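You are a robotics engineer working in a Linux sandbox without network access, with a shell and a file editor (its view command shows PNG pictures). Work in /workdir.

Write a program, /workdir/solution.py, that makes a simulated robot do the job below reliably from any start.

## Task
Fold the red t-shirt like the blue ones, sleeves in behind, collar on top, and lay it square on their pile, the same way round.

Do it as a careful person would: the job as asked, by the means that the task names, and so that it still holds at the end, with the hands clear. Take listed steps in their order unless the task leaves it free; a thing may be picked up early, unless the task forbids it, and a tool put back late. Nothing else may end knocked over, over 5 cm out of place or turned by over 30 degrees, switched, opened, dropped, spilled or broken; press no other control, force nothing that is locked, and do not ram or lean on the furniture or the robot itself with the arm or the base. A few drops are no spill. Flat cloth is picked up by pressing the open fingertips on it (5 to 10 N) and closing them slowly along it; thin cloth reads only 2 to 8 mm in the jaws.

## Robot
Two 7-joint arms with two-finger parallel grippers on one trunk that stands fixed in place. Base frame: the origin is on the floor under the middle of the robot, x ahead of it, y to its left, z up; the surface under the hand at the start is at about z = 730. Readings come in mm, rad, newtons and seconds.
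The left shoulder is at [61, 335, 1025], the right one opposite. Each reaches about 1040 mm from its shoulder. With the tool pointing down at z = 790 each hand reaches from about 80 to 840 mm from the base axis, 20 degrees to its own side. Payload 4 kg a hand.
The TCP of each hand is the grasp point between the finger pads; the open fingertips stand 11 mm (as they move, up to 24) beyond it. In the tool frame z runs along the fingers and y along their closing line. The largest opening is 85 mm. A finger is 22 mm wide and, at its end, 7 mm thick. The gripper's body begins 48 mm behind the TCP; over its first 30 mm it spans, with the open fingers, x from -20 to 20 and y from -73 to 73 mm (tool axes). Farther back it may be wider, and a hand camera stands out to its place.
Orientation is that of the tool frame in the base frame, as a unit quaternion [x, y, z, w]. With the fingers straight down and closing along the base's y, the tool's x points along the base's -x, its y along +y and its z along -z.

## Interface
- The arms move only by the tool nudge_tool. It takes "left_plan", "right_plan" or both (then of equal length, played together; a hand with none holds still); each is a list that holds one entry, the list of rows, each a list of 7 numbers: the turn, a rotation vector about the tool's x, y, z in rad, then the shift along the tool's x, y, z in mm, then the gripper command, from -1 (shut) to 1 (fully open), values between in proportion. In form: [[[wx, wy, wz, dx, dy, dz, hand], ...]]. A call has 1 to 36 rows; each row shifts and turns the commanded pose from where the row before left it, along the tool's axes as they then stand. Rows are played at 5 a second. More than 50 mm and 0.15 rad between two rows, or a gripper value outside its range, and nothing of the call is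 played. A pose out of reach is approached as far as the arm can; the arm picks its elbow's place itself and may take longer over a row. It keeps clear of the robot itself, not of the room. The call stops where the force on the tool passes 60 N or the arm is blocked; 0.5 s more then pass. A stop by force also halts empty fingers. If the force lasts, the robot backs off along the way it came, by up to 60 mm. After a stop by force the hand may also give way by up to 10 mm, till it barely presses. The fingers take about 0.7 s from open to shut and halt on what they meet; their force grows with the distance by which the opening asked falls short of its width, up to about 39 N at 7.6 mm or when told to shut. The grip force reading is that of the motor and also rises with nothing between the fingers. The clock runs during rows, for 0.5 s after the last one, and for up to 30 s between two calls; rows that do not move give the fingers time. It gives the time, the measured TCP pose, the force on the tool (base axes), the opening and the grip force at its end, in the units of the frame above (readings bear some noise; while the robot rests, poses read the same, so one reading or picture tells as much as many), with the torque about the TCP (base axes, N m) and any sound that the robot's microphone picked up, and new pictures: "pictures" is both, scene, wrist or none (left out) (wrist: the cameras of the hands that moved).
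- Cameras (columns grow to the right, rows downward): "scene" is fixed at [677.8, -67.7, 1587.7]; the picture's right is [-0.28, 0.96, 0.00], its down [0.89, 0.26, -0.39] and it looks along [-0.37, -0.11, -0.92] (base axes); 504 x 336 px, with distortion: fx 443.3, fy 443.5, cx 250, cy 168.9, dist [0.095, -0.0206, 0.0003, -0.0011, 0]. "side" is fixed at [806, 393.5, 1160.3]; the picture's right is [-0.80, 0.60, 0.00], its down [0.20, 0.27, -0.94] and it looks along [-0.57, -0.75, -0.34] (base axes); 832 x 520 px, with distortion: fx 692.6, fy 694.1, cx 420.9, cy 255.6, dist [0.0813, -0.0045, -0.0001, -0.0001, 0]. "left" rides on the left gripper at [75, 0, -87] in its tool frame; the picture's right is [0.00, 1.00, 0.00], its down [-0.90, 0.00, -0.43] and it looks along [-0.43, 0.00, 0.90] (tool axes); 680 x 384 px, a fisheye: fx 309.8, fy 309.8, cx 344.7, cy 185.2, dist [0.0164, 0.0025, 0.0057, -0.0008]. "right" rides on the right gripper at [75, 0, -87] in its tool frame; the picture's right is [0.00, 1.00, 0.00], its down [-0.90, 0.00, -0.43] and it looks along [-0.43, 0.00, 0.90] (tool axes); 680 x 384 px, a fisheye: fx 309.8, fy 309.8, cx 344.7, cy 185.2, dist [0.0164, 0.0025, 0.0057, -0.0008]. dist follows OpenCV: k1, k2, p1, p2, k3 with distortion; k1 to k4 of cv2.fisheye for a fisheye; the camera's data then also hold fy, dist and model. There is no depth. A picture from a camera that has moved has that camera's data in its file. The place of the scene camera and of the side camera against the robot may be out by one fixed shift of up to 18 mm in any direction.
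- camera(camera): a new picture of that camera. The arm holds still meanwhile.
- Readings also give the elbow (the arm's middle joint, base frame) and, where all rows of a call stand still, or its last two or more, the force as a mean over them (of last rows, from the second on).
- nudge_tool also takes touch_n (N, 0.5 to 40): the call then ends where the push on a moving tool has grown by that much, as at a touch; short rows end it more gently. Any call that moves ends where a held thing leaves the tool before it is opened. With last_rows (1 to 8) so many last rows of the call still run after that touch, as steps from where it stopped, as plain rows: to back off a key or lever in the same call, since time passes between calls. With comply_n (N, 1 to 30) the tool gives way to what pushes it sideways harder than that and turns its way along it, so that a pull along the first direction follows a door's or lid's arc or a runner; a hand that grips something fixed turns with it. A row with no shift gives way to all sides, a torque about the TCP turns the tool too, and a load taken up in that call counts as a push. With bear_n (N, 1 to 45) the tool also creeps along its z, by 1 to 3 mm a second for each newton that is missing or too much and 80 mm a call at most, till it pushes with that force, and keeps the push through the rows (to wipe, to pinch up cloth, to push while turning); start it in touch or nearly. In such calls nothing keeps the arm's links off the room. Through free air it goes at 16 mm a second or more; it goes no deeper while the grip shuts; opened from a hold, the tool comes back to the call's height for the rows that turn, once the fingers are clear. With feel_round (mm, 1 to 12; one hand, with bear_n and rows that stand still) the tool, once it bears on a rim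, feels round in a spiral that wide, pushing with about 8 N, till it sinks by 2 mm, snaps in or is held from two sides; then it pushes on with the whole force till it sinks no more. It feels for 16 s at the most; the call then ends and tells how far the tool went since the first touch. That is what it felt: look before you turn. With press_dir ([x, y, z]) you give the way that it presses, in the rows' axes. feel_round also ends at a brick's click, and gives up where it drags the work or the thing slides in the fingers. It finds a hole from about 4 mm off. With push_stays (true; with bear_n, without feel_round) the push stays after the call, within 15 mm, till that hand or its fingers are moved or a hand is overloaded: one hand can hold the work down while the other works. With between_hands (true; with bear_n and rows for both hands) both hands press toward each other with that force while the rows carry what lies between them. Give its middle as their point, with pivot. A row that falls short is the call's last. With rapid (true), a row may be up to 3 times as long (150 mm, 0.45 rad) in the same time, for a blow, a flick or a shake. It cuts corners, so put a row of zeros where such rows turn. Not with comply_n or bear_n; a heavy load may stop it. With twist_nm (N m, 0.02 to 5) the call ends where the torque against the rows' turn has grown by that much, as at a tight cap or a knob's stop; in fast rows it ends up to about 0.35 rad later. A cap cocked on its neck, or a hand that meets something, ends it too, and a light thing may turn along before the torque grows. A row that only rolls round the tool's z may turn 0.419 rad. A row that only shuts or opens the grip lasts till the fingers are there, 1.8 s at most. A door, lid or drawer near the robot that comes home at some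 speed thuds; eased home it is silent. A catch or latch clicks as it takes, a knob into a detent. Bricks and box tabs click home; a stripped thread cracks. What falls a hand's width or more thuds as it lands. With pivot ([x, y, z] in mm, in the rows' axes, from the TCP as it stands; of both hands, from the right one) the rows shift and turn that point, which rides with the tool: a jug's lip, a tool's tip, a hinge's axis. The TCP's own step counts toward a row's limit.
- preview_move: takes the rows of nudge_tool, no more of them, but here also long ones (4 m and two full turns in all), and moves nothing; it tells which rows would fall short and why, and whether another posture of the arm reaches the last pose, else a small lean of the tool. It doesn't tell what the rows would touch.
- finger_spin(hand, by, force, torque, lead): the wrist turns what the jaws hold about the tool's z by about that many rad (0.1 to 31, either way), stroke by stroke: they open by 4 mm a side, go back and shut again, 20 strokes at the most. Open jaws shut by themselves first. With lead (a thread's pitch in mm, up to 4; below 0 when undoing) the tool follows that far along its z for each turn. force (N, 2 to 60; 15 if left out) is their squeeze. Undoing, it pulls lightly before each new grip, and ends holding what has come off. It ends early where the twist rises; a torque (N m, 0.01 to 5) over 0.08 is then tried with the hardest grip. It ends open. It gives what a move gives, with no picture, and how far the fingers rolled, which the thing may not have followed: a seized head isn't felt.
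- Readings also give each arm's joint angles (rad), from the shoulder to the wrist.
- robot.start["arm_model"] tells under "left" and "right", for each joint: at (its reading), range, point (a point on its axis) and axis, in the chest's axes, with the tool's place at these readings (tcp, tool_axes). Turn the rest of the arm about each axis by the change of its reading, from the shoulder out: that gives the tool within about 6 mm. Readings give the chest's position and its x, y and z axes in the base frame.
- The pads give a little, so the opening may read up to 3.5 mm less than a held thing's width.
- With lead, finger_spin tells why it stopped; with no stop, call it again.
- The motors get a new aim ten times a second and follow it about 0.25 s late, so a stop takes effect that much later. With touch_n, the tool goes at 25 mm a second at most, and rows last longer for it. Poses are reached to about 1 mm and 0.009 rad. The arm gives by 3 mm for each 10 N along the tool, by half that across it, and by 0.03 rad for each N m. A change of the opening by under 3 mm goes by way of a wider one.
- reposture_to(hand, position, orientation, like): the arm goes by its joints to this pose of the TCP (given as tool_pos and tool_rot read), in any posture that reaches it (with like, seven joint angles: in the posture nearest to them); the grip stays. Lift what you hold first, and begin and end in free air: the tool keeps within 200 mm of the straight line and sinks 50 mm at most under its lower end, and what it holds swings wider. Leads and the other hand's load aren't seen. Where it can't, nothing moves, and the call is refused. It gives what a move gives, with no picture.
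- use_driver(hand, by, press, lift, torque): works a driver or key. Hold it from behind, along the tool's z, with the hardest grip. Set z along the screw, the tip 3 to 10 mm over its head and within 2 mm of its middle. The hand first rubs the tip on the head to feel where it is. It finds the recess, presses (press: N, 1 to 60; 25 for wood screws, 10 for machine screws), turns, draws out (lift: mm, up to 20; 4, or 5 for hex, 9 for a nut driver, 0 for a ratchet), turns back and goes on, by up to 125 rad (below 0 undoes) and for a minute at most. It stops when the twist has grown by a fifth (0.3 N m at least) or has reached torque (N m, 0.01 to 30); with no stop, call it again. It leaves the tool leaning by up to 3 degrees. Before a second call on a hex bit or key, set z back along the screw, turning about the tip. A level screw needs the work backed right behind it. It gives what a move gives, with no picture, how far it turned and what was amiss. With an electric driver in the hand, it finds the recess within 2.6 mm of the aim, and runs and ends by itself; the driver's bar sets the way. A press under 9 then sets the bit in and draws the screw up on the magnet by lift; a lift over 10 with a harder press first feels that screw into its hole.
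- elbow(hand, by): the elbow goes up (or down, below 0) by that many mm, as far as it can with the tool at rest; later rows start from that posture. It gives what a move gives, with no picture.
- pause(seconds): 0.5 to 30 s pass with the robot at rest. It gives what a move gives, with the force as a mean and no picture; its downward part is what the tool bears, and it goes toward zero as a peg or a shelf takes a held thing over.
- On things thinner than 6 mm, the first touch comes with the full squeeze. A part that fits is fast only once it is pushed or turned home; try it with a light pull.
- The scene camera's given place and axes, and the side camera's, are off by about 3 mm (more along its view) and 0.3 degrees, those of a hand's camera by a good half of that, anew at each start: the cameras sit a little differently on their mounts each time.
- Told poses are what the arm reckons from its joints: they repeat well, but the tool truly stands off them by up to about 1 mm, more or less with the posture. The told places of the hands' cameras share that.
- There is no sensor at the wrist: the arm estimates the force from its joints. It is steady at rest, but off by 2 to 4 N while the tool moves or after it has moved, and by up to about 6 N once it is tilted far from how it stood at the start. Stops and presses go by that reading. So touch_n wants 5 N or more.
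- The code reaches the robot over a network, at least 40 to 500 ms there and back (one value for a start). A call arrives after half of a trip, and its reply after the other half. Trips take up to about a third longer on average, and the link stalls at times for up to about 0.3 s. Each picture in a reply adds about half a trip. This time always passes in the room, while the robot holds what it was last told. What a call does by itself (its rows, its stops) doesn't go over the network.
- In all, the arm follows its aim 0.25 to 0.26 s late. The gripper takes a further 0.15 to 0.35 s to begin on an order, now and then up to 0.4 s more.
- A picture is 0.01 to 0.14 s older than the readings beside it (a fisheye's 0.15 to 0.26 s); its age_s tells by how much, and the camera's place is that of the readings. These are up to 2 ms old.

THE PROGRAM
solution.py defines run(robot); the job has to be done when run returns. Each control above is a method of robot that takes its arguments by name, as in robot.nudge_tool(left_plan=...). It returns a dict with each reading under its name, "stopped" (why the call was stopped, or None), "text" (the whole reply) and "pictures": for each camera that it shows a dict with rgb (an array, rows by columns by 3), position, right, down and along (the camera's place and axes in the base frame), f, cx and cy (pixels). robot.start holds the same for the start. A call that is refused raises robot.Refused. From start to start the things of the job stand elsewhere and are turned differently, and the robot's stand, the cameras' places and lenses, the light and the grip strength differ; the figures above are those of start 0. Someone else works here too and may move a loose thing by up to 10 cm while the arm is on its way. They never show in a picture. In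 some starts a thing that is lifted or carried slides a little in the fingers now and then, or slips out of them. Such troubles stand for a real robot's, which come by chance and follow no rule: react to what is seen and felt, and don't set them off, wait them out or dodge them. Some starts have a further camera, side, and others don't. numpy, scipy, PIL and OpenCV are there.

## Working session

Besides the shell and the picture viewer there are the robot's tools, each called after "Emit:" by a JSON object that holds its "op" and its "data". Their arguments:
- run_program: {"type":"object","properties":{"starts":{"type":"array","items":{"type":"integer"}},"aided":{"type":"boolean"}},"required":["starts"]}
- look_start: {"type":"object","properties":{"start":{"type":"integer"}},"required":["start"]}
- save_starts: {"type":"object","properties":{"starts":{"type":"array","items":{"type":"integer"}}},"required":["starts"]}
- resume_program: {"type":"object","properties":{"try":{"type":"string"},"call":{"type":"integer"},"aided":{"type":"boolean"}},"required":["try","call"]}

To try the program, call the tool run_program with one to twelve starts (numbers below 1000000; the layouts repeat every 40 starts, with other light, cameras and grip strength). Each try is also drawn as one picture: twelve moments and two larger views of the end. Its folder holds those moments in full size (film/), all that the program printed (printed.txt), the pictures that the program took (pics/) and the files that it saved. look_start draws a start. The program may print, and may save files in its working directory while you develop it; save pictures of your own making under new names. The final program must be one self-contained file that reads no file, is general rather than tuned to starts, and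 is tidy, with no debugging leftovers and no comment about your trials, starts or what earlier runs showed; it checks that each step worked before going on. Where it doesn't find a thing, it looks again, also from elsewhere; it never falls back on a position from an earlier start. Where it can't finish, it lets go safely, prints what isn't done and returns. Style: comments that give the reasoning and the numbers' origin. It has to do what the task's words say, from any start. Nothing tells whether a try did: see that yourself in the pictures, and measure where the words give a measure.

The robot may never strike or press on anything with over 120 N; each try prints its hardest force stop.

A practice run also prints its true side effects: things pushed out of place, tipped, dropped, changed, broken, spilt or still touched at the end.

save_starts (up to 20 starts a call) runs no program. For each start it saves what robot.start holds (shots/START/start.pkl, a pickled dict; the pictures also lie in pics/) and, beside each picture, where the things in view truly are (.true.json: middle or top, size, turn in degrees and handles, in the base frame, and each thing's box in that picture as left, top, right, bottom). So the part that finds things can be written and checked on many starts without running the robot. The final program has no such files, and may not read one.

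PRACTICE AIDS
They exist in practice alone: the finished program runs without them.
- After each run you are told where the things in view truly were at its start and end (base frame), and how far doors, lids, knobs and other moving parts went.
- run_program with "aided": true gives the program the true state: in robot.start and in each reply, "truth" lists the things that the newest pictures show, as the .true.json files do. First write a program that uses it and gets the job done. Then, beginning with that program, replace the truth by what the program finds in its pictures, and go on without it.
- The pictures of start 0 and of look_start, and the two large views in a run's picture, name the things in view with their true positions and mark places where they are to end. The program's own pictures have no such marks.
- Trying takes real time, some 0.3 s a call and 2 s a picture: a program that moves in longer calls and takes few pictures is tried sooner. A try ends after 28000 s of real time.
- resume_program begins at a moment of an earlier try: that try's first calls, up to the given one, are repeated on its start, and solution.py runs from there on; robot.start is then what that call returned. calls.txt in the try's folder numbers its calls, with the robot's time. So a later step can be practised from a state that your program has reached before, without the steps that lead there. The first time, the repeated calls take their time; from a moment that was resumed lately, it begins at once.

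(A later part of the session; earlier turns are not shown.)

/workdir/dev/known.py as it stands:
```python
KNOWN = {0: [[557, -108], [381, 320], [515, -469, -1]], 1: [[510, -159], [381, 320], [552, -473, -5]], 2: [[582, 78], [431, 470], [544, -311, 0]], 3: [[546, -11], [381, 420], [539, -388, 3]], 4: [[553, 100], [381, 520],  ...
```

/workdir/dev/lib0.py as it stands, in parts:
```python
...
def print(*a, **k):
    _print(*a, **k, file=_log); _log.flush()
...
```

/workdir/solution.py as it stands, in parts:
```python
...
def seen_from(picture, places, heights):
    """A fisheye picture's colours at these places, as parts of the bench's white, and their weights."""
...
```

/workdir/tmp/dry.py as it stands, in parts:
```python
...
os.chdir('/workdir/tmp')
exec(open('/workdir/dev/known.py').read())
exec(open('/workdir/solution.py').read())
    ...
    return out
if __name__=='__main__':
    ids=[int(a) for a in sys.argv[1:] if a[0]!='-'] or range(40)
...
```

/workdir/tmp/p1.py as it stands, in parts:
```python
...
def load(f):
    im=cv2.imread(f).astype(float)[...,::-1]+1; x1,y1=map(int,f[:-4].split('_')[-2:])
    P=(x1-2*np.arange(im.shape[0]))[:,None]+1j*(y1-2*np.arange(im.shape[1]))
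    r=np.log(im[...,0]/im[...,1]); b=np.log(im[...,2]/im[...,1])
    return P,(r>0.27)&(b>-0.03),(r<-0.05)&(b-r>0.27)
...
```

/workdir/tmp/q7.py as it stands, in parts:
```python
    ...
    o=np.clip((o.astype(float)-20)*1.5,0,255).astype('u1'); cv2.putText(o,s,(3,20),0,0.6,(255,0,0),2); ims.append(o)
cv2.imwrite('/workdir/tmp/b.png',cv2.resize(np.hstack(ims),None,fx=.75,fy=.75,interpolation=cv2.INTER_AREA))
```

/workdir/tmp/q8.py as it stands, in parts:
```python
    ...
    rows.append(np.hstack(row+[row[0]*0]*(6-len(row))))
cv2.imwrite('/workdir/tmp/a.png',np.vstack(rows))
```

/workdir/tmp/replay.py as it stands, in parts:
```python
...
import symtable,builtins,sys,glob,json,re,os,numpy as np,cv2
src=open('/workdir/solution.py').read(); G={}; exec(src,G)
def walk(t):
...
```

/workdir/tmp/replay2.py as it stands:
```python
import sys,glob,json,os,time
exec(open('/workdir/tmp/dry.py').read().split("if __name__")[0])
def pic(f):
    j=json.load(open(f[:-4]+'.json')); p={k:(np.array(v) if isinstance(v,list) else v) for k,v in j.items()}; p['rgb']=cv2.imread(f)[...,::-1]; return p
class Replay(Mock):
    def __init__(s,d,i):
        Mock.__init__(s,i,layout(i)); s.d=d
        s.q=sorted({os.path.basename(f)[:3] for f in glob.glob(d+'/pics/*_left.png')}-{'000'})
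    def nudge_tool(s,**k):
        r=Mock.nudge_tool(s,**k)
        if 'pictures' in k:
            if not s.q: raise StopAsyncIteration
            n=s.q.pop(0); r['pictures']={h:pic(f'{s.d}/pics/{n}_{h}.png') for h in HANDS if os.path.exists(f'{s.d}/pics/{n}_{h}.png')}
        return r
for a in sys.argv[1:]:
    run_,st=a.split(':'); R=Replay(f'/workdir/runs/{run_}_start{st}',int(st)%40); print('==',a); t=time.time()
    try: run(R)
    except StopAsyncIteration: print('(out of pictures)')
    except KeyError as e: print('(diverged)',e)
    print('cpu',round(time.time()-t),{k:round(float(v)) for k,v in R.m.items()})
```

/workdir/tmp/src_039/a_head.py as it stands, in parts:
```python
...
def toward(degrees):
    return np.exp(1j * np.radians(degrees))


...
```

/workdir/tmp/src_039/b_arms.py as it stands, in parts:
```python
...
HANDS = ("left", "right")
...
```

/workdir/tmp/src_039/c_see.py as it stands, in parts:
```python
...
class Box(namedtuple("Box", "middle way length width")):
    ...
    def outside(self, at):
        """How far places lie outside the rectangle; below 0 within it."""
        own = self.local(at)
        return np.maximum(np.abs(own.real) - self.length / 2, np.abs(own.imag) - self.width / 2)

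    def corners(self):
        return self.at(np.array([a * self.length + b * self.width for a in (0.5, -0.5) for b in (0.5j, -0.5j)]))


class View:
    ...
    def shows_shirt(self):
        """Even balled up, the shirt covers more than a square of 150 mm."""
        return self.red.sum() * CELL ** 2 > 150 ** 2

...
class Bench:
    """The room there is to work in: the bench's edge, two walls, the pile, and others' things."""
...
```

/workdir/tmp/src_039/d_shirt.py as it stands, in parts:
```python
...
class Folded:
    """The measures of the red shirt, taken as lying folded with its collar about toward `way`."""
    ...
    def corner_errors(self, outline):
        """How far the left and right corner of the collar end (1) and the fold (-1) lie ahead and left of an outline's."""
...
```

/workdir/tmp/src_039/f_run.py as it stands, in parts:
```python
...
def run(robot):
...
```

Emit:
{"op": "run_program", "data": {"starts": [416,419,421,422,424,425,429,430,432,433,435,438]}}

```text
start 416: the program ran to its end; ended at 292 s after 85 calls; force stops 0; side effects: none; picture: runs/039_start416/film.png
truly, at the start (base frame, mm): red t-shirt middle [553.0, 98.0, 769.0], its own corners (two of the hem, then the upper outer ends) [[521.0, -30.0, 732.0], [538.0, 50.0, 732.0], [622.0, 92.0, 731.0], [440.0, 7.0, 731.0]], the middle of its top edge [551.0, 219.0, 732.0], 14% lying open; folded blue t-shirt middle [560.0, -270.0, 759.0], turned -96.0 degrees; folded blue t-shirt middle [576.0, -273.0, 739.0], turned -98.0 degrees; winding key middle [381.0, 520.0, 774.0], turned -90.0 degrees; blue cell middle [381.0, 580.0, 755.0], turned -90.0 degrees
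truly, at the end (base frame, mm): red t-shirt middle [545.0, -261.0, 782.0], its own corners (two of the hem, then the upper outer ends) [[658.0, -159.0, 783.0], [660.0, -346.0, 771.0], [633.0, -222.0, 785.0], [606.0, -314.0, 774.0]], the middle of its top edge [748.0, -286.0, 771.0], 31% lying open; folded blue t-shirt middle [560.0, -270.0, 759.0], turned -96.0 degrees; folded blue t-shirt middle [576.0, -273.0, 739.0], turned -98.0 degrees
Next: open out.
Next: fold lengthwise.
Next: fold across.
Next: lay on pile.
On the pile it measures 309 by 284 mm, with 572% of the error allowed.
Next: draw square.
On the pile it measures 387 by 293 mm, with 86% of the error allowed.
The red shirt lies folded on the pile.

start 419: the program ran to its end; ended at 688 s after 209 calls; force stops 0; side effects: none; picture: runs/039_start419/film.png
truly, at the start (base frame, mm): red t-shirt middle [488.0, -435.0, 769.0], its own corners (two of the hem, then the upper outer ends) [[412.0, -543.0, 732.0], [457.0, -474.0, 732.0], [550.0, -466.0, 731.0], [350.0, -478.0, 731.0]], the middle of its top edge [531.0, -321.0, 732.0], 14% lying open; winding key middle [381.0, 20.0, 774.0], turned -90.0 degrees; folded blue t-shirt middle [514.0, -760.0, 759.0], turned -101.0 degrees; blue cell middle [381.0, 80.0, 755.0], turned -90.0 degrees; folded blue t-shirt middle [530.0, -758.0, 739.0], turned -103.0 degrees; eye loupe middle [316.0, 70.0, 748.0], turned -90.0 degrees; blue cell middle [391.0, 155.0, 755.0], turned -90.0 degrees; duster middle [554.0, 133.0, 748.0], its own corners [[636.0, 197.0, 741.0], [645.0, 106.0, 737.0], [480.0, 139.0, 731.0], [536.0, 226.0, 731.0]], 25% lying open; grease pot middle [316.0, 140.0, 749.0], turned -90.0 degrees
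truly, at the end (base frame, mm): red t-shirt middle [621.0, -479.0, 742.0], its own corners (two of the hem, then the upper outer ends) [[313.0, -236.0, 744.0], [461.0, -299.0, 731.0], [741.0, -779.0, 741.0], [453.0, -456.0, 733.0]], the middle of its top edge [733.0, -698.0, 753.0], 38% lying open; folded blue t-shirt middle [515.0, -760.0, 759.0], turned -100.0 degrees; folded blue t-shirt middle [530.0, -758.0, 739.0], turned -103.0 degrees
Next: open out.
Next: fold lengthwise.
Next: fold across.
Next: lay on pile.
On the pile it measures 313 by 284 mm, with 571% of the error allowed.
Next: draw square.
On the pile it measures 372 by 282 mm, with 152% of the error allowed.
Next: draw square.
On the pile it measures 360 by 286 mm, with 124% of the error allowed.
Next: draw square.
On the pile it measures 362 by 288 mm, with 118% of the error allowed.
Next: draw square.
On the pile it measures 372 by 284 mm, with 121% of the error allowed.
Next: open out.
Next: open out.
Next: open out.
The red shirt does not lie neatly folded on the pile: it did not come right in the time allowed.

start 421: the program ran to its end; ended at 288 s after 91 calls; force stops 0; side effects: none; picture: runs/039_start421/film.png
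truly, at the start (base frame, mm): red t-shirt middle [461.0, -60.0, 769.0], its own corners (two of the hem, then the upper outer ends) [[408.0, -182.0, 732.0], [438.0, -105.0, 732.0], [528.0, -78.0, 731.0], [334.0, -131.0, 731.0]], the middle of its top edge [479.0, 60.0, 732.0], 14% lying open; folded blue t-shirt middle [505.0, -373.0, 759.0], turned -86.0 degrees; folded blue t-shirt middle [520.0, -364.0, 739.0], turned -88.0 degrees; winding key middle [381.0, 420.0, 774.0], turned -90.0 degrees
truly, at the end (base frame, mm): red t-shirt middle [492.0, -367.0, 780.0], its own corners (two of the hem, then the upper outer ends) [[605.0, -264.0, 777.0], [614.0, -477.0, 772.0], [553.0, -306.0, 786.0], [567.0, -422.0, 777.0]], the middle of its top edge [680.0, -343.0, 771.0], 31% lying open; folded blue t-shirt middle [505.0, -373.0, 759.0], turned -86.0 degrees; folded blue t-shirt middle [520.0, -364.0, 739.0], turned -88.0 degrees
Next: open out.
Next: fold lengthwise.
Next: fold across.
Next: lay on pile.
On the pile it measures 298 by 289 mm, with 536% of the error allowed.
Next: draw square.
On the pile it measures 365 by 306 mm, with 84% of the error allowed.
Next: draw square.
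On the pile it measures 374 by 300 mm, with 75% of the error allowed.
The red shirt lies folded on the pile.

start 422: the program ran to its end; ended at 305 s after 94 calls; force stops 0; side effects: none; picture: runs/039_start422/film.png
truly, at the start (base frame, mm): red t-shirt middle [538.0, 33.0, 769.0], its own corners (two of the hem, then the upper outer ends) [[465.0, -78.0, 732.0], [508.0, -8.0, 732.0], [601.0, 4.0, 731.0], [401.0, -16.0, 731.0]], the middle of its top edge [576.0, 148.0, 732.0], 14% lying open; folded blue t-shirt middle [572.0, -339.0, 759.0], turned -86.0 degrees; folded blue t-shirt middle [587.0, -330.0, 739.0], turned -89.0 degrees; winding key middle [431.0, 470.0, 774.0], turned -90.0 degrees; blue cell middle [431.0, 530.0, 755.0], turned -90.0 degrees; eye loupe middle [366.0, 520.0, 748.0], turned -90.0 degrees
truly, at the end (base frame, mm): red t-shirt middle [557.0, -338.0, 782.0], its own corners (two of the hem, then the upper outer ends) [[677.0, -260.0, 771.0], [681.0, -389.0, 771.0], [630.0, -283.0, 795.0], [631.0, -391.0, 777.0]], the middle of its top edge [752.0, -326.0, 771.0], 29% lying open; folded blue t-shirt middle [572.0, -339.0, 759.0], turned -86.0 degrees; folded blue t-shirt middle [587.0, -330.0, 739.0], turned -89.0 degrees
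Next: open out.
Next: fold lengthwise.
Next: fold across.
Next: lay on pile.
On the pile it measures 336 by 277 mm, with 563% of the error allowed.
Next: draw square.
On the pile it measures 369 by 281 mm, with 80% of the error allowed.
Next: draw square.
On the pile it measures 378 by 282 mm, with 32% of the error allowed.
The red shirt lies folded on the pile.

start 424: the program ran to its end; ended at 285 s after 92 calls; force stops 0; side effects: none; picture: runs/039_start424/film.png
truly, at the start (base frame, mm): red t-shirt middle [537.0, -109.0, 769.0], its own corners (two of the hem, then the upper outer ends) [[477.0, -227.0, 732.0], [512.0, -153.0, 732.0], [603.0, -131.0, 731.0], [406.0, -172.0, 731.0]], the middle of its top edge [564.0, 9.0, 732.0], 14% lying open; folded blue t-shirt middle [478.0, -402.0, 759.0], turned -96.0 degrees; folded blue t-shirt middle [495.0, -404.0, 739.0], turned -98.0 degrees; winding key middle [381.0, 370.0, 774.0], turned -90.0 degrees; blue cell middle [381.0, 430.0, 755.0], turned -90.0 degrees
truly, at the end (base frame, mm): red t-shirt middle [478.0, -406.0, 780.0], its own corners (two of the hem, then the upper outer ends) [[633.0, -342.0, 771.0], [589.0, -466.0, 775.0], [569.0, -353.0, 785.0], [532.0, -458.0, 774.0]], the middle of its top edge [666.0, -422.0, 771.0], 29% lying open; folded blue t-shirt middle [482.0, -410.0, 759.0], turned -96.0 degrees; folded blue t-shirt middle [495.0, -405.0, 739.0], turned -98.0 degrees
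Next: open out.
Next: fold lengthwise.
Next: fold across.
Next: lay on pile.
On the pile it measures 307 by 283 mm, with 558% of the error allowed.
Next: draw square.
On the pile it measures 372 by 283 mm, with 86% of the error allowed.
Next: draw square.
On the pile it measures 372 by 285 mm, with 48% of the error allowed.
The red shirt lies folded on the pile.

start 425: the program ran to its end; ended at 284 s after 88 calls; force stops 0; side effects: none; picture: runs/039_start425/film.png
truly, at the start (base frame, mm): red t-shirt middle [516.0, -4.0, 769.0], its own corners (two of the hem, then the upper outer ends) [[452.0, -120.0, 732.0], [490.0, -46.0, 732.0], [581.0, -28.0, 731.0], [383.0, -62.0, 731.0]], the middle of its top edge [546.0, 114.0, 732.0], 14% lying open; folded blue t-shirt middle [409.0, -378.0, 759.0], turned -91.0 degrees; folded blue t-shirt middle [426.0, -376.0, 739.0], turned -93.0 degrees; winding key middle [331.0, 420.0, 774.0], turned -90.0 degrees
truly, at the end (base frame, mm): red t-shirt middle [403.0, -376.0, 781.0], its own corners (two of the hem, then the upper outer ends) [[514.0, -327.0, 773.0], [498.0, -404.0, 776.0], [479.0, -359.0, 784.0], [460.0, -388.0, 778.0]], the middle of its top edge [617.0, -414.0, 782.0], 32% lying open; folded blue t-shirt middle [409.0, -378.0, 759.0], turned -91.0 degrees; folded blue t-shirt middle [426.0, -376.0, 739.0], turned -93.0 degrees
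Next: open out.
Next: fold lengthwise.
Next: fold across.
Next: lay on pile.
On the pile it measures 323 by 313 mm, with 452% of the error allowed.
Next: draw square.
On the pile it measures 396 by 302 mm, with 83% of the error allowed.
The red shirt lies folded on the pile.

start 429: the program ran to its end; ended at 715 s after 217 calls; force stops 0; side effects: none; picture: runs/039_start429/film.png
truly, at the start (base frame, mm): red t-shirt middle [569.0, 75.0, 769.0], its own corners (two of the hem, then the upper outer ends) [[532.0, -52.0, 732.0], [552.0, 28.0, 732.0], [638.0, 66.0, 731.0], [452.0, -11.0, 731.0]], the middle of its top edge [573.0, 197.0, 732.0], 14% lying open; folded blue t-shirt middle [519.0, -345.0, 759.0], turned -89.0 degrees; folded blue t-shirt middle [536.0, -341.0, 739.0], turned -92.0 degrees; winding key middle [431.0, 470.0, 774.0], turned -90.0 degrees
truly, at the end (base frame, mm): red t-shirt middle [497.0, -343.0, 781.0], its own corners (two of the hem, then the upper outer ends) [[628.0, -279.0, 776.0], [631.0, -427.0, 775.0], [559.0, -280.0, 786.0], [574.0, -407.0, 777.0]], the middle of its top edge [693.0, -332.0, 771.0], 29% lying open; folded blue t-shirt middle [519.0, -345.0, 759.0], turned -89.0 degrees; folded blue t-shirt middle [536.0, -341.0, 739.0], turned -92.0 degrees
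Next: open out.
Next: fold lengthwise.
Next: fold across.
Next: lay on pile.
On the pile it measures 325 by 302 mm, with 554% of the error allowed.
Next: draw square.
On the pile it measures 371 by 305 mm, with 151% of the error allowed.
Next: draw square.
On the pile it measures 376 by 301 mm, with 111% of the error allowed.
Next: draw square.
On the pile it measures 367 by 297 mm, with 106% of the error allowed.
Next: draw square.
On the pile it measures 375 by 296 mm, with 130% of the error allowed.
Next: open out.
Next: open out.
Next: fold lengthwise.
Next: fold across.
Next: lay on pile.
On the pile it measures 296 by 282 mm, with 546% of the error allowed.
Next: draw square.
On the pile it measures 373 by 282 mm, with 65% of the error allowed.
The red shirt lies folded on the pile.

start 430: the program ran to its end; ended at 306 s after 93 calls; force stops 0; side effects: none; picture: runs/039_start430/film.png
truly, at the start (base frame, mm): red t-shirt middle [519.0, -100.0, 769.0], its own corners (two of the hem, then the upper outer ends) [[450.0, -213.0, 732.0], [491.0, -141.0, 732.0], [583.0, -127.0, 731.0], [384.0, -153.0, 731.0]], the middle of its top edge [554.0, 16.0, 732.0], 14% lying open; folded blue t-shirt middle [459.0, -461.0, 759.0], turned -92.0 degrees; folded blue t-shirt middle [476.0, -460.0, 739.0], turned -94.0 degrees
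truly, at the end (base frame, mm): red t-shirt middle [445.0, -455.0, 781.0], its own corners (two of the hem, then the upper outer ends) [[568.0, -410.0, 776.0], [570.0, -534.0, 774.0], [516.0, -393.0, 788.0], [489.0, -524.0, 774.0]], the middle of its top edge [639.0, -450.0, 771.0], 29% lying open; folded blue t-shirt middle [459.0, -461.0, 759.0], turned -92.0 degrees; folded blue t-shirt middle [476.0, -460.0, 739.0], turned -94.0 degrees
Next: open out.
Next: fold lengthwise.
Next: fold across.
Next: lay on pile.
On the pile it measures 302 by 281 mm, with 562% of the error allowed.
Next: draw square.
On the pile it measures 368 by 282 mm, with 67% of the error allowed.
Next: draw square.
On the pile it measures 379 by 281 mm, with 33% of the error allowed.
The red shirt lies folded on the pile.

start 432: the program ran to its end; ended at 306 s after 91 calls; force stops 0; side effects: none; picture: runs/039_start432/film.png
truly, at the start (base frame, mm): red t-shirt middle [544.0, -26.0, 769.0], its own corners (two of the hem, then the upper outer ends) [[470.0, -135.0, 732.0], [513.0, -65.0, 732.0], [606.0, -55.0, 731.0], [406.0, -72.0, 731.0]], the middle of its top edge [584.0, 89.0, 732.0], 14% lying open; winding key middle [381.0, 420.0, 774.0], turned -90.0 degrees; folded blue t-shirt middle [499.0, -366.0, 759.0], turned -95.0 degrees; folded blue t-shirt middle [516.0, -369.0, 739.0], turned -97.0 degrees; blue cell middle [381.0, 480.0, 755.0], turned -90.0 degrees; eye loupe middle [316.0, 470.0, 748.0], turned -90.0 degrees; duster middle [554.0, 533.0, 748.0], its own corners [[636.0, 597.0, 741.0], [645.0, 506.0, 737.0], [479.0, 539.0, 731.0], [536.0, 626.0, 731.0]], 25% lying open; blue cell middle [391.0, 555.0, 755.0], turned -90.0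 degrees
truly, at the end (base frame, mm): red t-shirt middle [488.0, -371.0, 781.0], its own corners (two of the hem, then the upper outer ends) [[633.0, -275.0, 776.0], [597.0, -437.0, 776.0], [564.0, -336.0, 782.0], [535.0, -451.0, 779.0]], the middle of its top edge [680.0, -383.0, 771.0], 30% lying open; folded blue t-shirt middle [499.0, -366.0, 759.0], turned -95.0 degrees; folded blue t-shirt middle [516.0, -369.0, 739.0], turned -97.0 degrees
Next: open out.
Next: fold lengthwise.
Next: fold across.
Next: lay on pile.
On the pile it measures 283 by 282 mm, with 574% of the error allowed.
Next: draw square.
On the pile it measures 374 by 298 mm, with 83% of the error allowed.
Next: draw square.
On the pile it measures 379 by 300 mm, with 85% of the error allowed.
The red shirt lies folded on the pile.

start 433: the program ran to its end; ended at 673 s after 219 calls; force stops 0; side effects: none; picture: runs/039_start433/film.png
truly, at the start (base frame, mm): red t-shirt middle [469.0, 57.0, 769.0], its own corners (two of the hem, then the upper outer ends) [[380.0, -41.0, 732.0], [433.0, 22.0, 732.0], [526.0, 19.0, 731.0], [326.0, 31.0, 731.0]], the middle of its top edge [525.0, 165.0, 732.0], 14% lying open; folded blue t-shirt middle [534.0, -308.0, 759.0], turned -92.0 degrees; folded blue t-shirt middle [550.0, -308.0, 739.0], turned -95.0 degrees; winding key middle [381.0, 470.0, 774.0], turned -90.0 degrees; blue cell middle [381.0, 530.0, 755.0], turned -90.0 degrees; eye loupe middle [316.0, 520.0, 748.0], turned -90.0 degrees
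truly, at the end (base frame, mm): red t-shirt middle [502.0, 31.0, 747.0], its own corners (two of the hem, then the upper outer ends) [[664.0, 342.0, 732.0], [402.0, 349.0, 738.0], [546.0, -75.0, 752.0], [690.0, -125.0, 731.0]], the middle of its top edge [378.0, -225.0, 779.0], 53% lying open; folded blue t-shirt middle [534.0, -308.0, 759.0], turned -92.0 degrees; folded blue t-shirt middle [550.0, -308.0, 739.0], turned -95.0 degrees
Next: open out.
Trying again, since a move was stopped: stopped in row 5 (left hand): the held thing left the tool; the commanded pose is now the measured one.
Next: open out.
Next: open out.
Next: open out.
Next: open out.
Next: open out.
Trying again, since a move was stopped: stopped in row 4 (left hand): the held thing left the tool; the commanded pose is now the measured one.
Next: open out.
Trying again, since a move was stopped: stopped in row 5 (right hand): the held thing left the tool; the commanded pose is now the measured one.
Next: open out.
The red shirt does not lie neatly folded on the pile: it did not come right in the time allowed.

start 435: the program ran to its end; ended at 293 s after 94 calls; force stops 0; side effects: none; picture: runs/039_start435/film.png
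truly, at the start (base frame, mm): red t-shirt middle [586.0, 65.0, 769.0], its own corners (two of the hem, then the upper outer ends) [[496.0, -33.0, 732.0], [550.0, 30.0, 732.0], [643.0, 26.0, 731.0], [443.0, 39.0, 731.0]], the middle of its top edge [642.0, 172.0, 732.0], 14% lying open; folded blue t-shirt middle [534.0, -327.0, 759.0], turned -84.0 degrees; folded blue t-shirt middle [548.0, -315.0, 739.0], turned -86.0 degrees; winding key middle [431.0, 470.0, 774.0], turned -90.0 degrees
truly, at the end (base frame, mm): red t-shirt middle [530.0, -326.0, 780.0], its own corners (two of the hem, then the upper outer ends) [[672.0, -206.0, 775.0], [654.0, -390.0, 773.0], [628.0, -282.0, 779.0], [582.0, -342.0, 774.0]], the middle of its top edge [716.0, -301.0, 771.0], 31% lying open; folded blue t-shirt middle [534.0, -327.0, 759.0], turned -84.0 degrees; folded blue t-shirt middle [548.0, -315.0, 739.0], turned -86.0 degrees
Next: open out.
Next: fold lengthwise.
Next: fold across.
Next: lay on pile.
On the pile it measures 311 by 303 mm, with 556% of the error allowed.
Next: draw square.
On the pile it measures 374 by 310 mm, with 83% of the error allowed.
Next: draw square.
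On the pile it measures 372 by 310 mm, with 81% of the error allowed.
The red shirt lies folded on the pile.

start 438: the program ran to its end; ended at 309 s after 88 calls; force stops 0; side effects: none; picture: runs/039_start438/film.png
truly, at the start (base frame, mm): red t-shirt middle [444.0, -58.0, 769.0], its own corners (two of the hem, then the upper outer ends) [[417.0, -187.0, 732.0], [431.0, -106.0, 732.0], [513.0, -61.0, 731.0], [334.0, -152.0, 731.0]], the middle of its top edge [438.0, 64.0, 732.0], 14% lying open; folded blue t-shirt middle [481.0, -438.0, 759.0], turned -88.0 degrees; folded blue t-shirt middle [498.0, -431.0, 739.0], turned -90.0 degrees; winding key middle [331.0, 370.0, 774.0], turned -90.0 degrees
truly, at the end (base frame, mm): red t-shirt middle [459.0, -431.0, 781.0], its own corners (two of the hem, then the upper outer ends) [[573.0, -343.0, 776.0], [587.0, -492.0, 774.0], [541.0, -383.0, 790.0], [528.0, -494.0, 777.0]], the middle of its top edge [654.0, -400.0, 771.0], 30% lying open; folded blue t-shirt middle [482.0, -438.0, 759.0], turned -87.0 degrees; folded blue t-shirt middle [497.0, -431.0, 739.0], turned -90.0 degrees
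Next: open out.
Next: fold lengthwise.
Next: fold across.
Next: lay on pile.
On the pile it measures 343 by 289 mm, with 518% of the error allowed.
Next: draw square.
On the pile it measures 383 by 286 mm, with 44% of the error allowed.
The red shirt lies folded on the pile.
```

```bash
cd /workdir; cp solution.py tmp/solution_039.py; cat > tmp/fin.py <<'E'
import sys,glob,json,os,re
exec(open('/workdir/solution.py').read())
def pic(f):
    j=json.load(open(f[:-4]+'.json')); p={k:(np.array(v) if isinstance(v,list) else v) for k,v in j.items()}; p['rgb']=cv2.imread(f)[...,::-1]; return p
def top(pics,lo,hi,h):
    places=np.arange(hi.real,lo.real,-1.0)[:,None]+1j*np.arange(hi.imag,lo.imag,-1.0)
    c,w=map(np.array,zip(*(seen_from(p,places,np.full(places.shape,h)) for p in pics)))
    return np.clip((c*w[...,None]).sum(0)/(w.sum(0)[...,None]+1e-30)*220,0,255).astype('u1')[...,::-1].copy()
if __name__=='__main__':
  T={416:(560,-270,-96),421:(505,-373,-86),422:(572,-339,-86),424:(482,-410,-96),425:(409,-378,-91),429:(519,-345,-89),430:(459,-461,-92),432:(499,-366,-95),435:(534,-327,-84),438:(482,-438,-87)}
  ims=[]
  for s,(x,y,t) in T.items():
    F=sorted(glob.glob(f'/workdir/runs/039_start{s}/pics/*_right.png'))[-2:]; m=complex(x,y)
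    im=top([pic(f) for f in F],m-240-190j,m+240+190j,50.)
    cv2.putText(im,str(s),(3,20),0,0.7,(255,0,0),2); ims.append(im)
  cv2.imwrite('/workdir/tmp/a.png',np.vstack([np.hstack(ims[:5]),np.hstack(ims[5:])]))
E
python3 tmp/fin.py; ls runs/039_start416/film; cat shots/16/pics/*scene.true.json | head -c 1500
```

```text
00_0s.png
01_22s.png
02_43s.png
03_65s.png
04_86s.png
05_104s.png
06_120s.png
07_141s.png
08_171s.png
09_211s.png
10_254s.png
11_292s.png
{"time_s": 0.0, "things": [{"name": "red t-shirt", "centre": [553.0, 98.0, 769.0], "corners": [[436.0, -12.0, 740.0], [624.0, -26.0, 735.0], [663.0, 163.0, 776.0], [529.0, 240.0, 733.0]], "top_z": 842.0, "own_corners": [[521.0, -30.0, 732.0], [538.0, 50.0, 732.0], [622.0, 92.0, 731.0], [440.0, 7.0, 731.0]], "lies_open": 0.14, "neck": [551.0, 219.0, 732.0], "box": [239, 131, 361, 275]}, {"name": "folded blue t-shirt", "centre": [560.0, -270.0, 759.0], "size": [286.0, 372.0, 20.0], "yaw": -96.0, "tilt": 0, "foot_top_z": [750.0, 769.0], "box": [322, 245, 515, 343]}, {"name": "folded blue t-shirt", "centre": [576.0, -273.0, 739.0], "size": [286.0, 372.0, 20.0], "yaw": -98.0, "tilt": 0, "foot_top_z": [726.0, 752.0], "box": [320, 244, 420, 330]}, {"name": "winding key", "centre": [381.0, 520.0, 774.0], "size": [19.0, 19.0, 88.0], "yaw": -90.0, "tilt": 0, "foot_top_z": [730.0, 818.0], "box": [96, 94, 114, 122]}, {"name": "blue cell", "centre": [381.0, 580.0, 755.0], "size": [14.0, 14.0, 50.0], "yaw": -90.0, "tilt": 0, "foot_top_z": [730.0, 780.0], "box": [84, 87, 98, 104]}, {"name": "duster", "centre": [554.0, 633.0, 748.0], "corners": [[442.0, 609.0, 743.0], [520.0, 552.0, 743.0], [647.0, 620.0, 738.0], [536.0, 726.0, 731.0]], "top_z": 790.0, "own_corners": [[635.0, 697.0, 741.0], [645.0, 606.0, 737.0], [479.0, 639.0, 731.0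], [536.0, 726.0, 731.0]], "lies_open": 0.25, "box": [106, 14, 178, 79]}, {"name": "eye loupe", "centre": [316.0, 570.0, 748.0], "size": [35.0, 35.0, 36.0], "yaw
```

View /workdir/tmp/a.png

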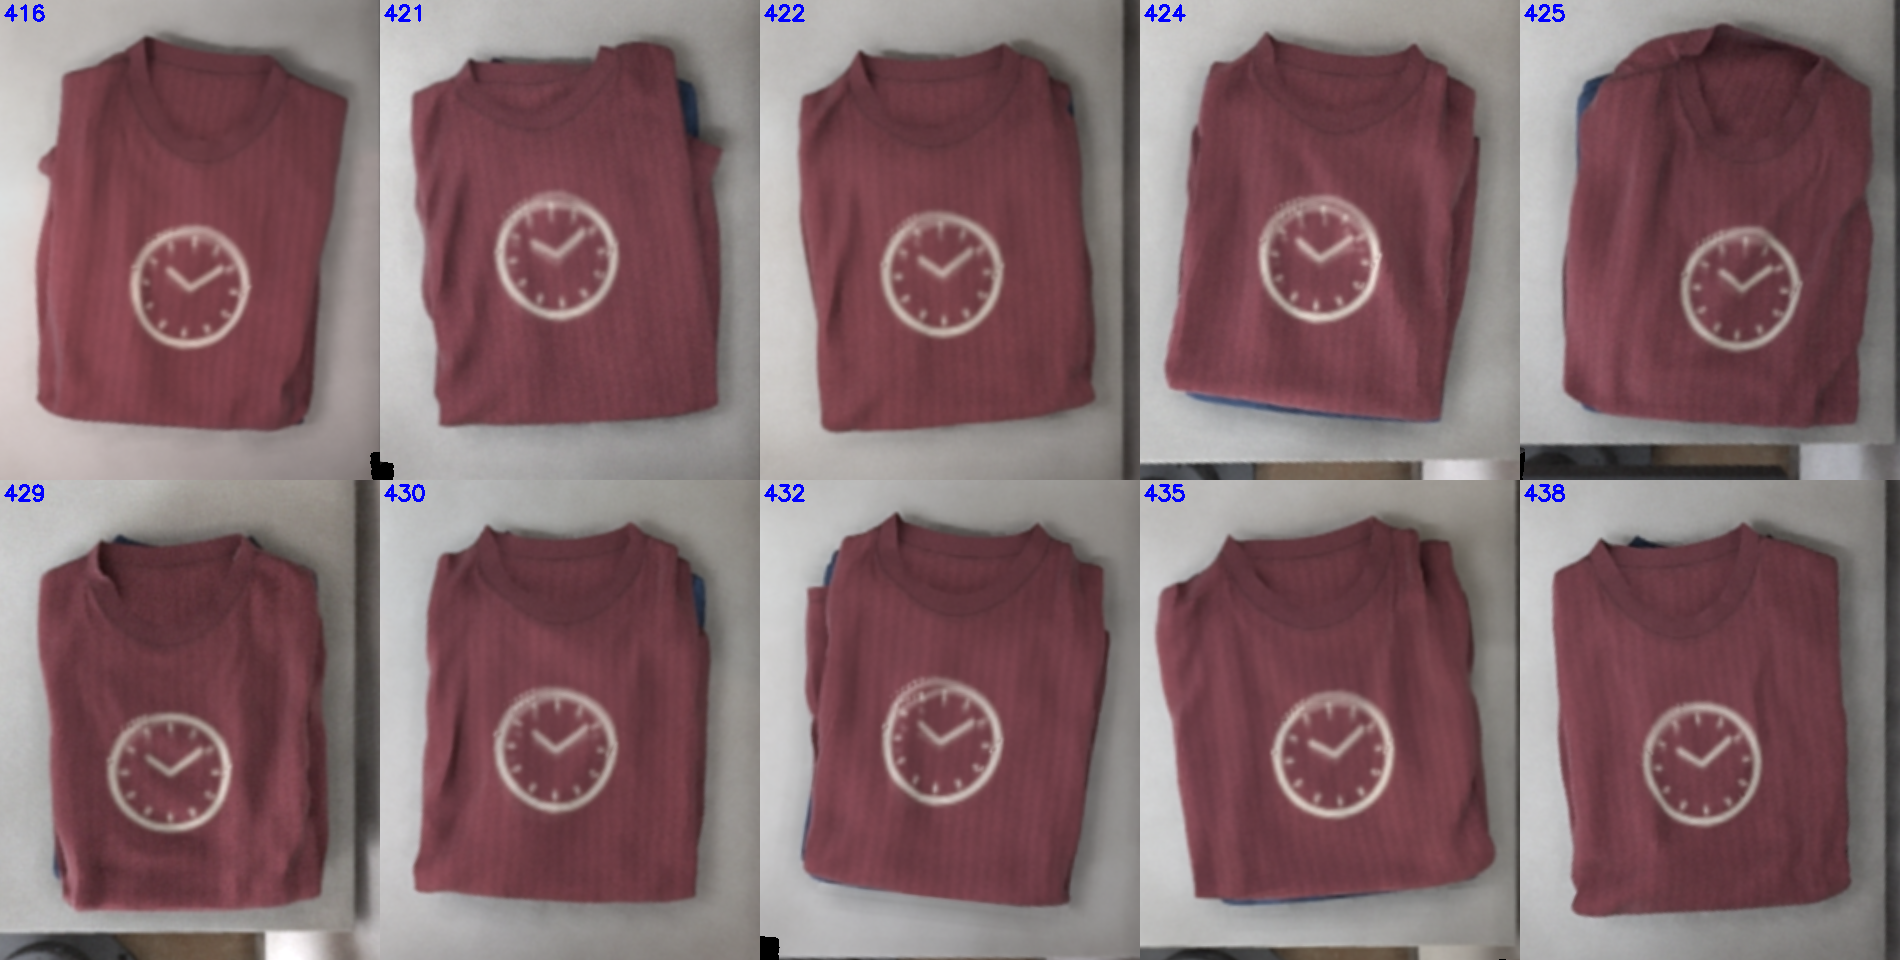

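```bash
cd /workdir && python3 - <<'E'
import cv2,numpy as np,glob
ims=[]
for s in (425,421,435,416):
    im=cv2.imread(f'/workdir/runs/039_start{s}/film.png'); print(im.shape); ims.append(im)
h=ims[0].shape[0]
cv2.imwrite('/workdir/tmp/a.png',ims[0])
E
cat > tmp/tops.py <<'E'
import sys
exec(open('/workdir/tmp/fin.py').read().split("if __name__")[0]); exec(open('/workdir/dev/known.py').read())
r,s=sys.argv[1:3]; d=f'/workdir/runs/{r}_start{s}'; K=KNOWN[int(s)%40]; near=K[1][0]-135; left=K[1][1]
N=sorted({int(os.path.basename(f)[:3]) for f in glob.glob(d+'/pics/*_left.png')}-{0})
groups=[]
for n in N:
    if groups and n-groups[-1][-1]<=2 and len(groups[-1])<2: groups[-1].append(n)
    else: groups.append([n])
ims=[]
for g in groups[2:]:
    P=[pic(f) for n in g for h in HANDS for f in glob.glob(f'{d}/pics/{n:03d}_{h}.png')]
    if len(g)==1: P=P[:1]
    places=np.arange(near+700,near-60,-3.0)[:,None]+1j*np.arange(left+100,left-1010,-3.0)
    c,w=map(np.array,zip(*(seen_from(p,places,np.full(places.shape,5.)) for p in P)))
    im=np.clip((c*w[...,None]).sum(0)/(w.sum(0)[...,None]+1e-30)*220,0,255).astype('u1')[...,::-1].copy()
    cv2.putText(im,f'{s} {g}',(3,16),0,0.55,(255,0,0),2); ims.append(im)
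ims=ims[int(sys.argv[3]) if len(sys.argv)>3 else 0:]
while len(ims)%5: ims.append(ims[0]*0)
cv2.imwrite('/workdir/tmp/b.png',np.vstack([np.hstack(ims[i:i+5]) for i in range(0,len(ims),5)]))
E
python3 tmp/tops.py 039 433
```

```text
(1000, 1280, 3)
(1000, 1280, 3)
(1000, 1280, 3)
(1000, 1280, 3)
```

View /workdir/tmp/a.png

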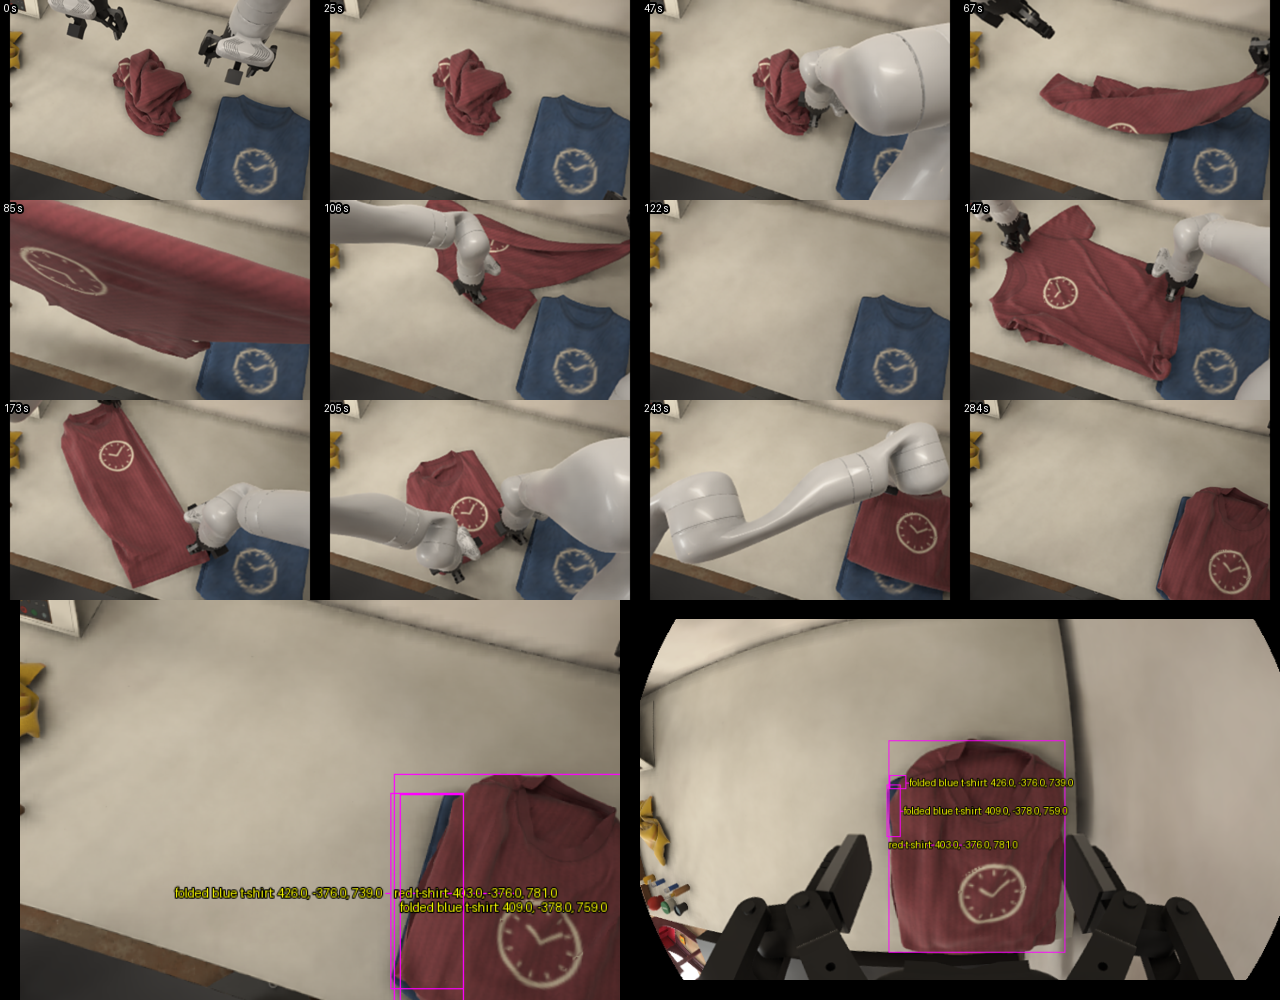

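View /workdir/tmp/b.png

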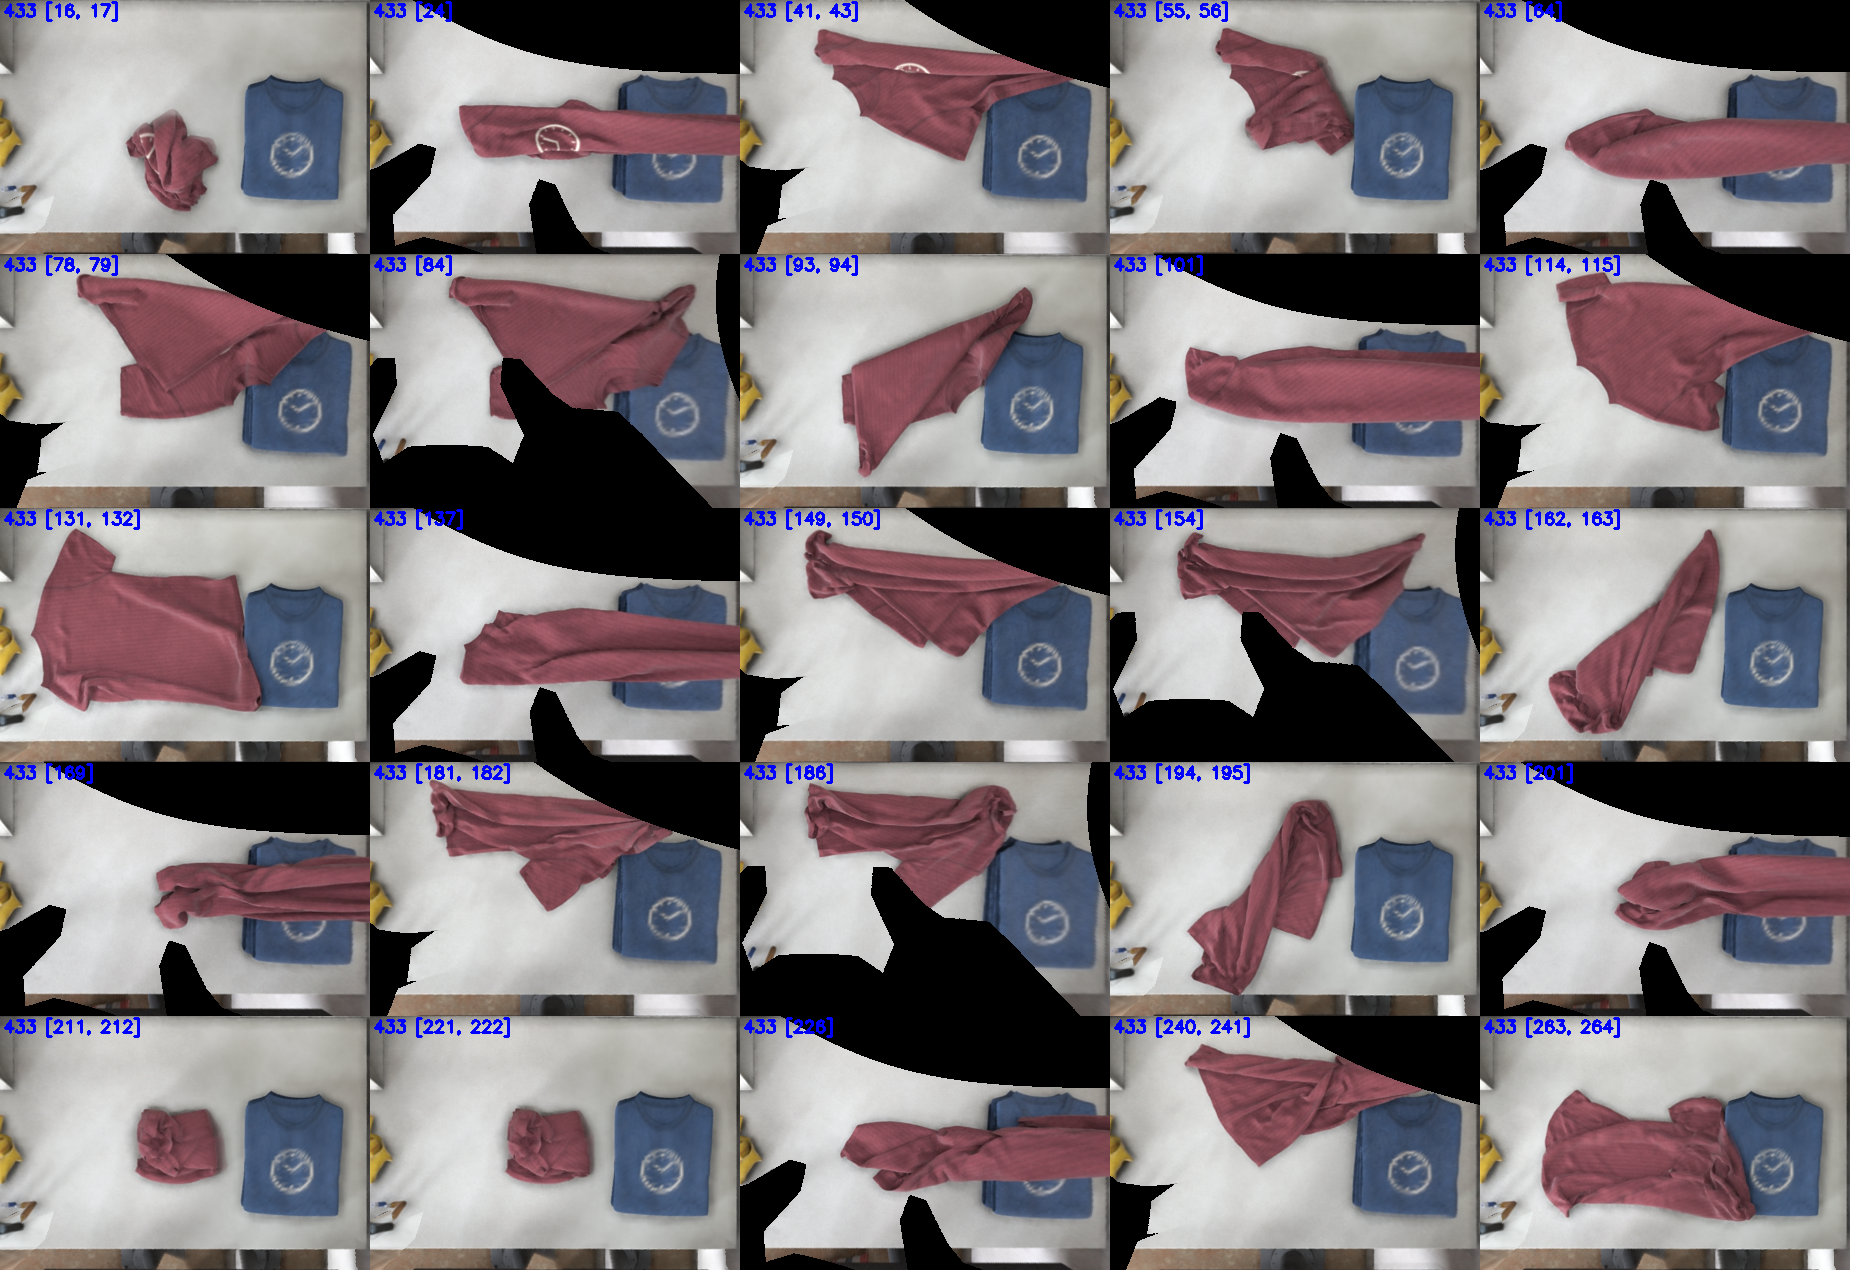

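```bash
cd /workdir && cat > tmp/seq.py <<'E'
import sys,glob,json,os,time
exec(open('/workdir/tmp/replay2.py').read().split("for a in sys.argv")[0])
import builtins
ROWS=[]; _F=Folded; _survey=Bench.survey; LAST={}
def rgb(pics,lo,hi,h,c=1.5):
    places=np.arange(hi.real,lo.real,-c)[:,None]+1j*np.arange(hi.imag,lo.imag,-c)
    col,w=map(np.array,zip(*(seen_from(p,places,np.full(places.shape,h)) for p in pics)))
    return np.clip((col*w[...,None]).sum(0)/(w.sum(0)[...,None]+1e-30)*220,0,255).astype('u1')[...,::-1].copy()
_lo=Bench.look_over
def lo(s):
    LAST['p']=_lo(s); return LAST['p']
Bench.look_over=lo
def survey(s):
    v,t=_survey(s)
    if v.shows_shirt():
        o=s.pile._replace(length=s.pile.length+12,width=s.pile.width+12); m=v.places[v.red].mean()
        on=t.shows_shirt() and o.outside(m)<0
        f=Folded(t,o.way) if on else Folded(v,toward(28))
        if on or f.print_shows>0.7 and f.box.width<340 and f.box.length<430:
            c=s.pile.middle+20 if on else m; im=rgb(LAST['p'][1::2] if on else LAST['p'],c-235-235j,c+235+235j,50. if on else 10.)
            if on:
                cv2.polylines(im,[np.int32([[(c.imag+235-z.imag)/1.5,(c.real+235-z.real)/1.5] for z in o.corners()[[0,1,3,2]]])],True,(0,255,0),1)
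            e=f.corner_errors(o)
            print('   ','ON' if on else 'pk',f"{f.box.length:.0f}x{f.box.width:.0f} st{f.sticks_out:.0f} po{np.round(f.print_off)} ps{f.print_shows:.2f}",*( [np.round(e[1]),np.round(e[-1]),round(o.length),round(o.width)] if on else []))
            cv2.putText(im,CUR,(3,16),0,0.55,(255,0,0),2); ROWS[-1].append(im); KEEP.append((CUR,on,v,t,o))
    return v,t
Bench.survey=survey
KEEP=[]
if __name__=='__main__':
  for a in sys.argv[1:]:
    run_,CUR=a.split(':'); R=Replay(f'/workdir/runs/{run_}_start{CUR}',int(CUR)%40); print('==',a); ROWS.append([])
    _p=builtins.print
    def print(*x):
        if not (len(x)==1 and isinstance(x[0],str) and x[0][:2] in('Ne','On','Th')): _p(*x)
    try: run(R)
    except (StopAsyncIteration,KeyError): pass
  n=min(6,max(map(len,ROWS))); cv2.imwrite('/workdir/tmp/a.png',np.vstack([np.hstack(r[:n]+[r[0]*0]*(n-len(r))) for r in ROWS]))
E
python3 tmp/seq.py 039:419 039:429 039:425 039:421 039:435; python3 tmp/tops.py 039 419 10
```

```text
== 039:419
    pk 373x278 st8 po(-0-4j) ps0.98
    ON 313x284 st8 po(50-4j) ps0.69 [61.-13.j 12.-12.j] [143.+23.j  85.+42.j] 372 289
    ON 372x282 st13 po(5+3j) ps0.95 [  2.-15.j -25. -4.j] [ 38.+38.j -18.+32.j] 372 289
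    ON 360x286 st8 po(11+7j) ps0.91 [-21.-16.j -31. -5.j] [28.+18.j -6.+12.j] 372 289
    ON 362x288 st6 po(9+10j) ps0.82 [ 2.-10.j -7.+10.j] [29.+17.j  7.+10.j] 372 289
    ON 372x284 st9 po(8+14j) ps0.88 [-30. +6.j -20.+13.j] [-11.-13.j  -5. +4.j] 372 289
== 039:429
    pk 366x302 st7 po(-11-30j) ps1.00
    ON 325x302 st6 po(36-19j) ps1.00 [66.+8.j 76.-4.j] [132. -2.j 138.-20.j] 373 284
    ON 371x305 st12 po(-18-29j) ps1.00 [-28.+38.j -12.+18.j] [-6.+8.j  8.+2.j] 373 284
    ON 376x301 st8 po(-7-28j) ps1.00 [-10.+28.j  14.+18.j] [12.+12.j 18. +2.j] 373 284
    ON 367x297 st4 po(4-23j) ps1.00 [-12.+16.j  10. +6.j] [22.+12.j 26. +2.j] 373 284
    ON 375x296 st5 po(-9-33j) ps1.00 [-32.+14.j  -8.+10.j] [-10.+10.j  -6. +2.j] 373 284
    pk 370x281 st5 po(2+13j) ps1.00
    ON 296x282 st5 po(77+18j) ps1.00 [58.-6.j 48.+2.j] [134.+2.j 136.+2.j] 373 284
    ON 373x282 st6 po(2+20j) ps1.00 [-12.+2.j -12.+6.j] [-6.-12.j -2. +0.j] 373 284
== 039:425
    pk 393x306 st5 po(-21-28j) ps1.00
    ON 323x313 st5 po(56-28j) ps1.00 [49.-6.j 62.-8.j] [109. +3.j 113.-24.j] 376 290
    ON 396x302 st6 po(-27-24j) ps1.00 [9.-15.j 6.-14.j] [9.-2.j 1.-9.j] 376 290
== 039:421
    pk 375x298 st16 po(8+4j) ps1.00
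    ON 298x289 st11 po(92+6j) ps1.00 [51.-2.j 40.+5.j] [134.-9.j 126.+0.j] 375 288
    ON 365x306 st13 po(20+10j) ps1.00 [-15.+10.j -16. -8.j] [-2.-3.j -4.+5.j] 375 288
    ON 374x300 st11 po(27+17j) ps1.00 [-6.+5.j  2.-6.j] [6.-2.j 3.+3.j] 375 288
== 039:435
    pk 364x306 st19 po(-1-13j) ps1.00
    ON 311x303 st6 po(61-6j) ps1.00 [69.+8.j 58.+1.j] [139.+8.j 139.-6.j] 375 289
    ON 374x310 st9 po(-8-2j) ps1.00 [-16.+16.j -13. -4.j] [-2.+1.j  0.-2.j] 375 289
    ON 372x310 st6 po(4-5j) ps1.00 [1.+15.j 7. -4.j] [16.+7.j 10.-2.j] 375 289
```

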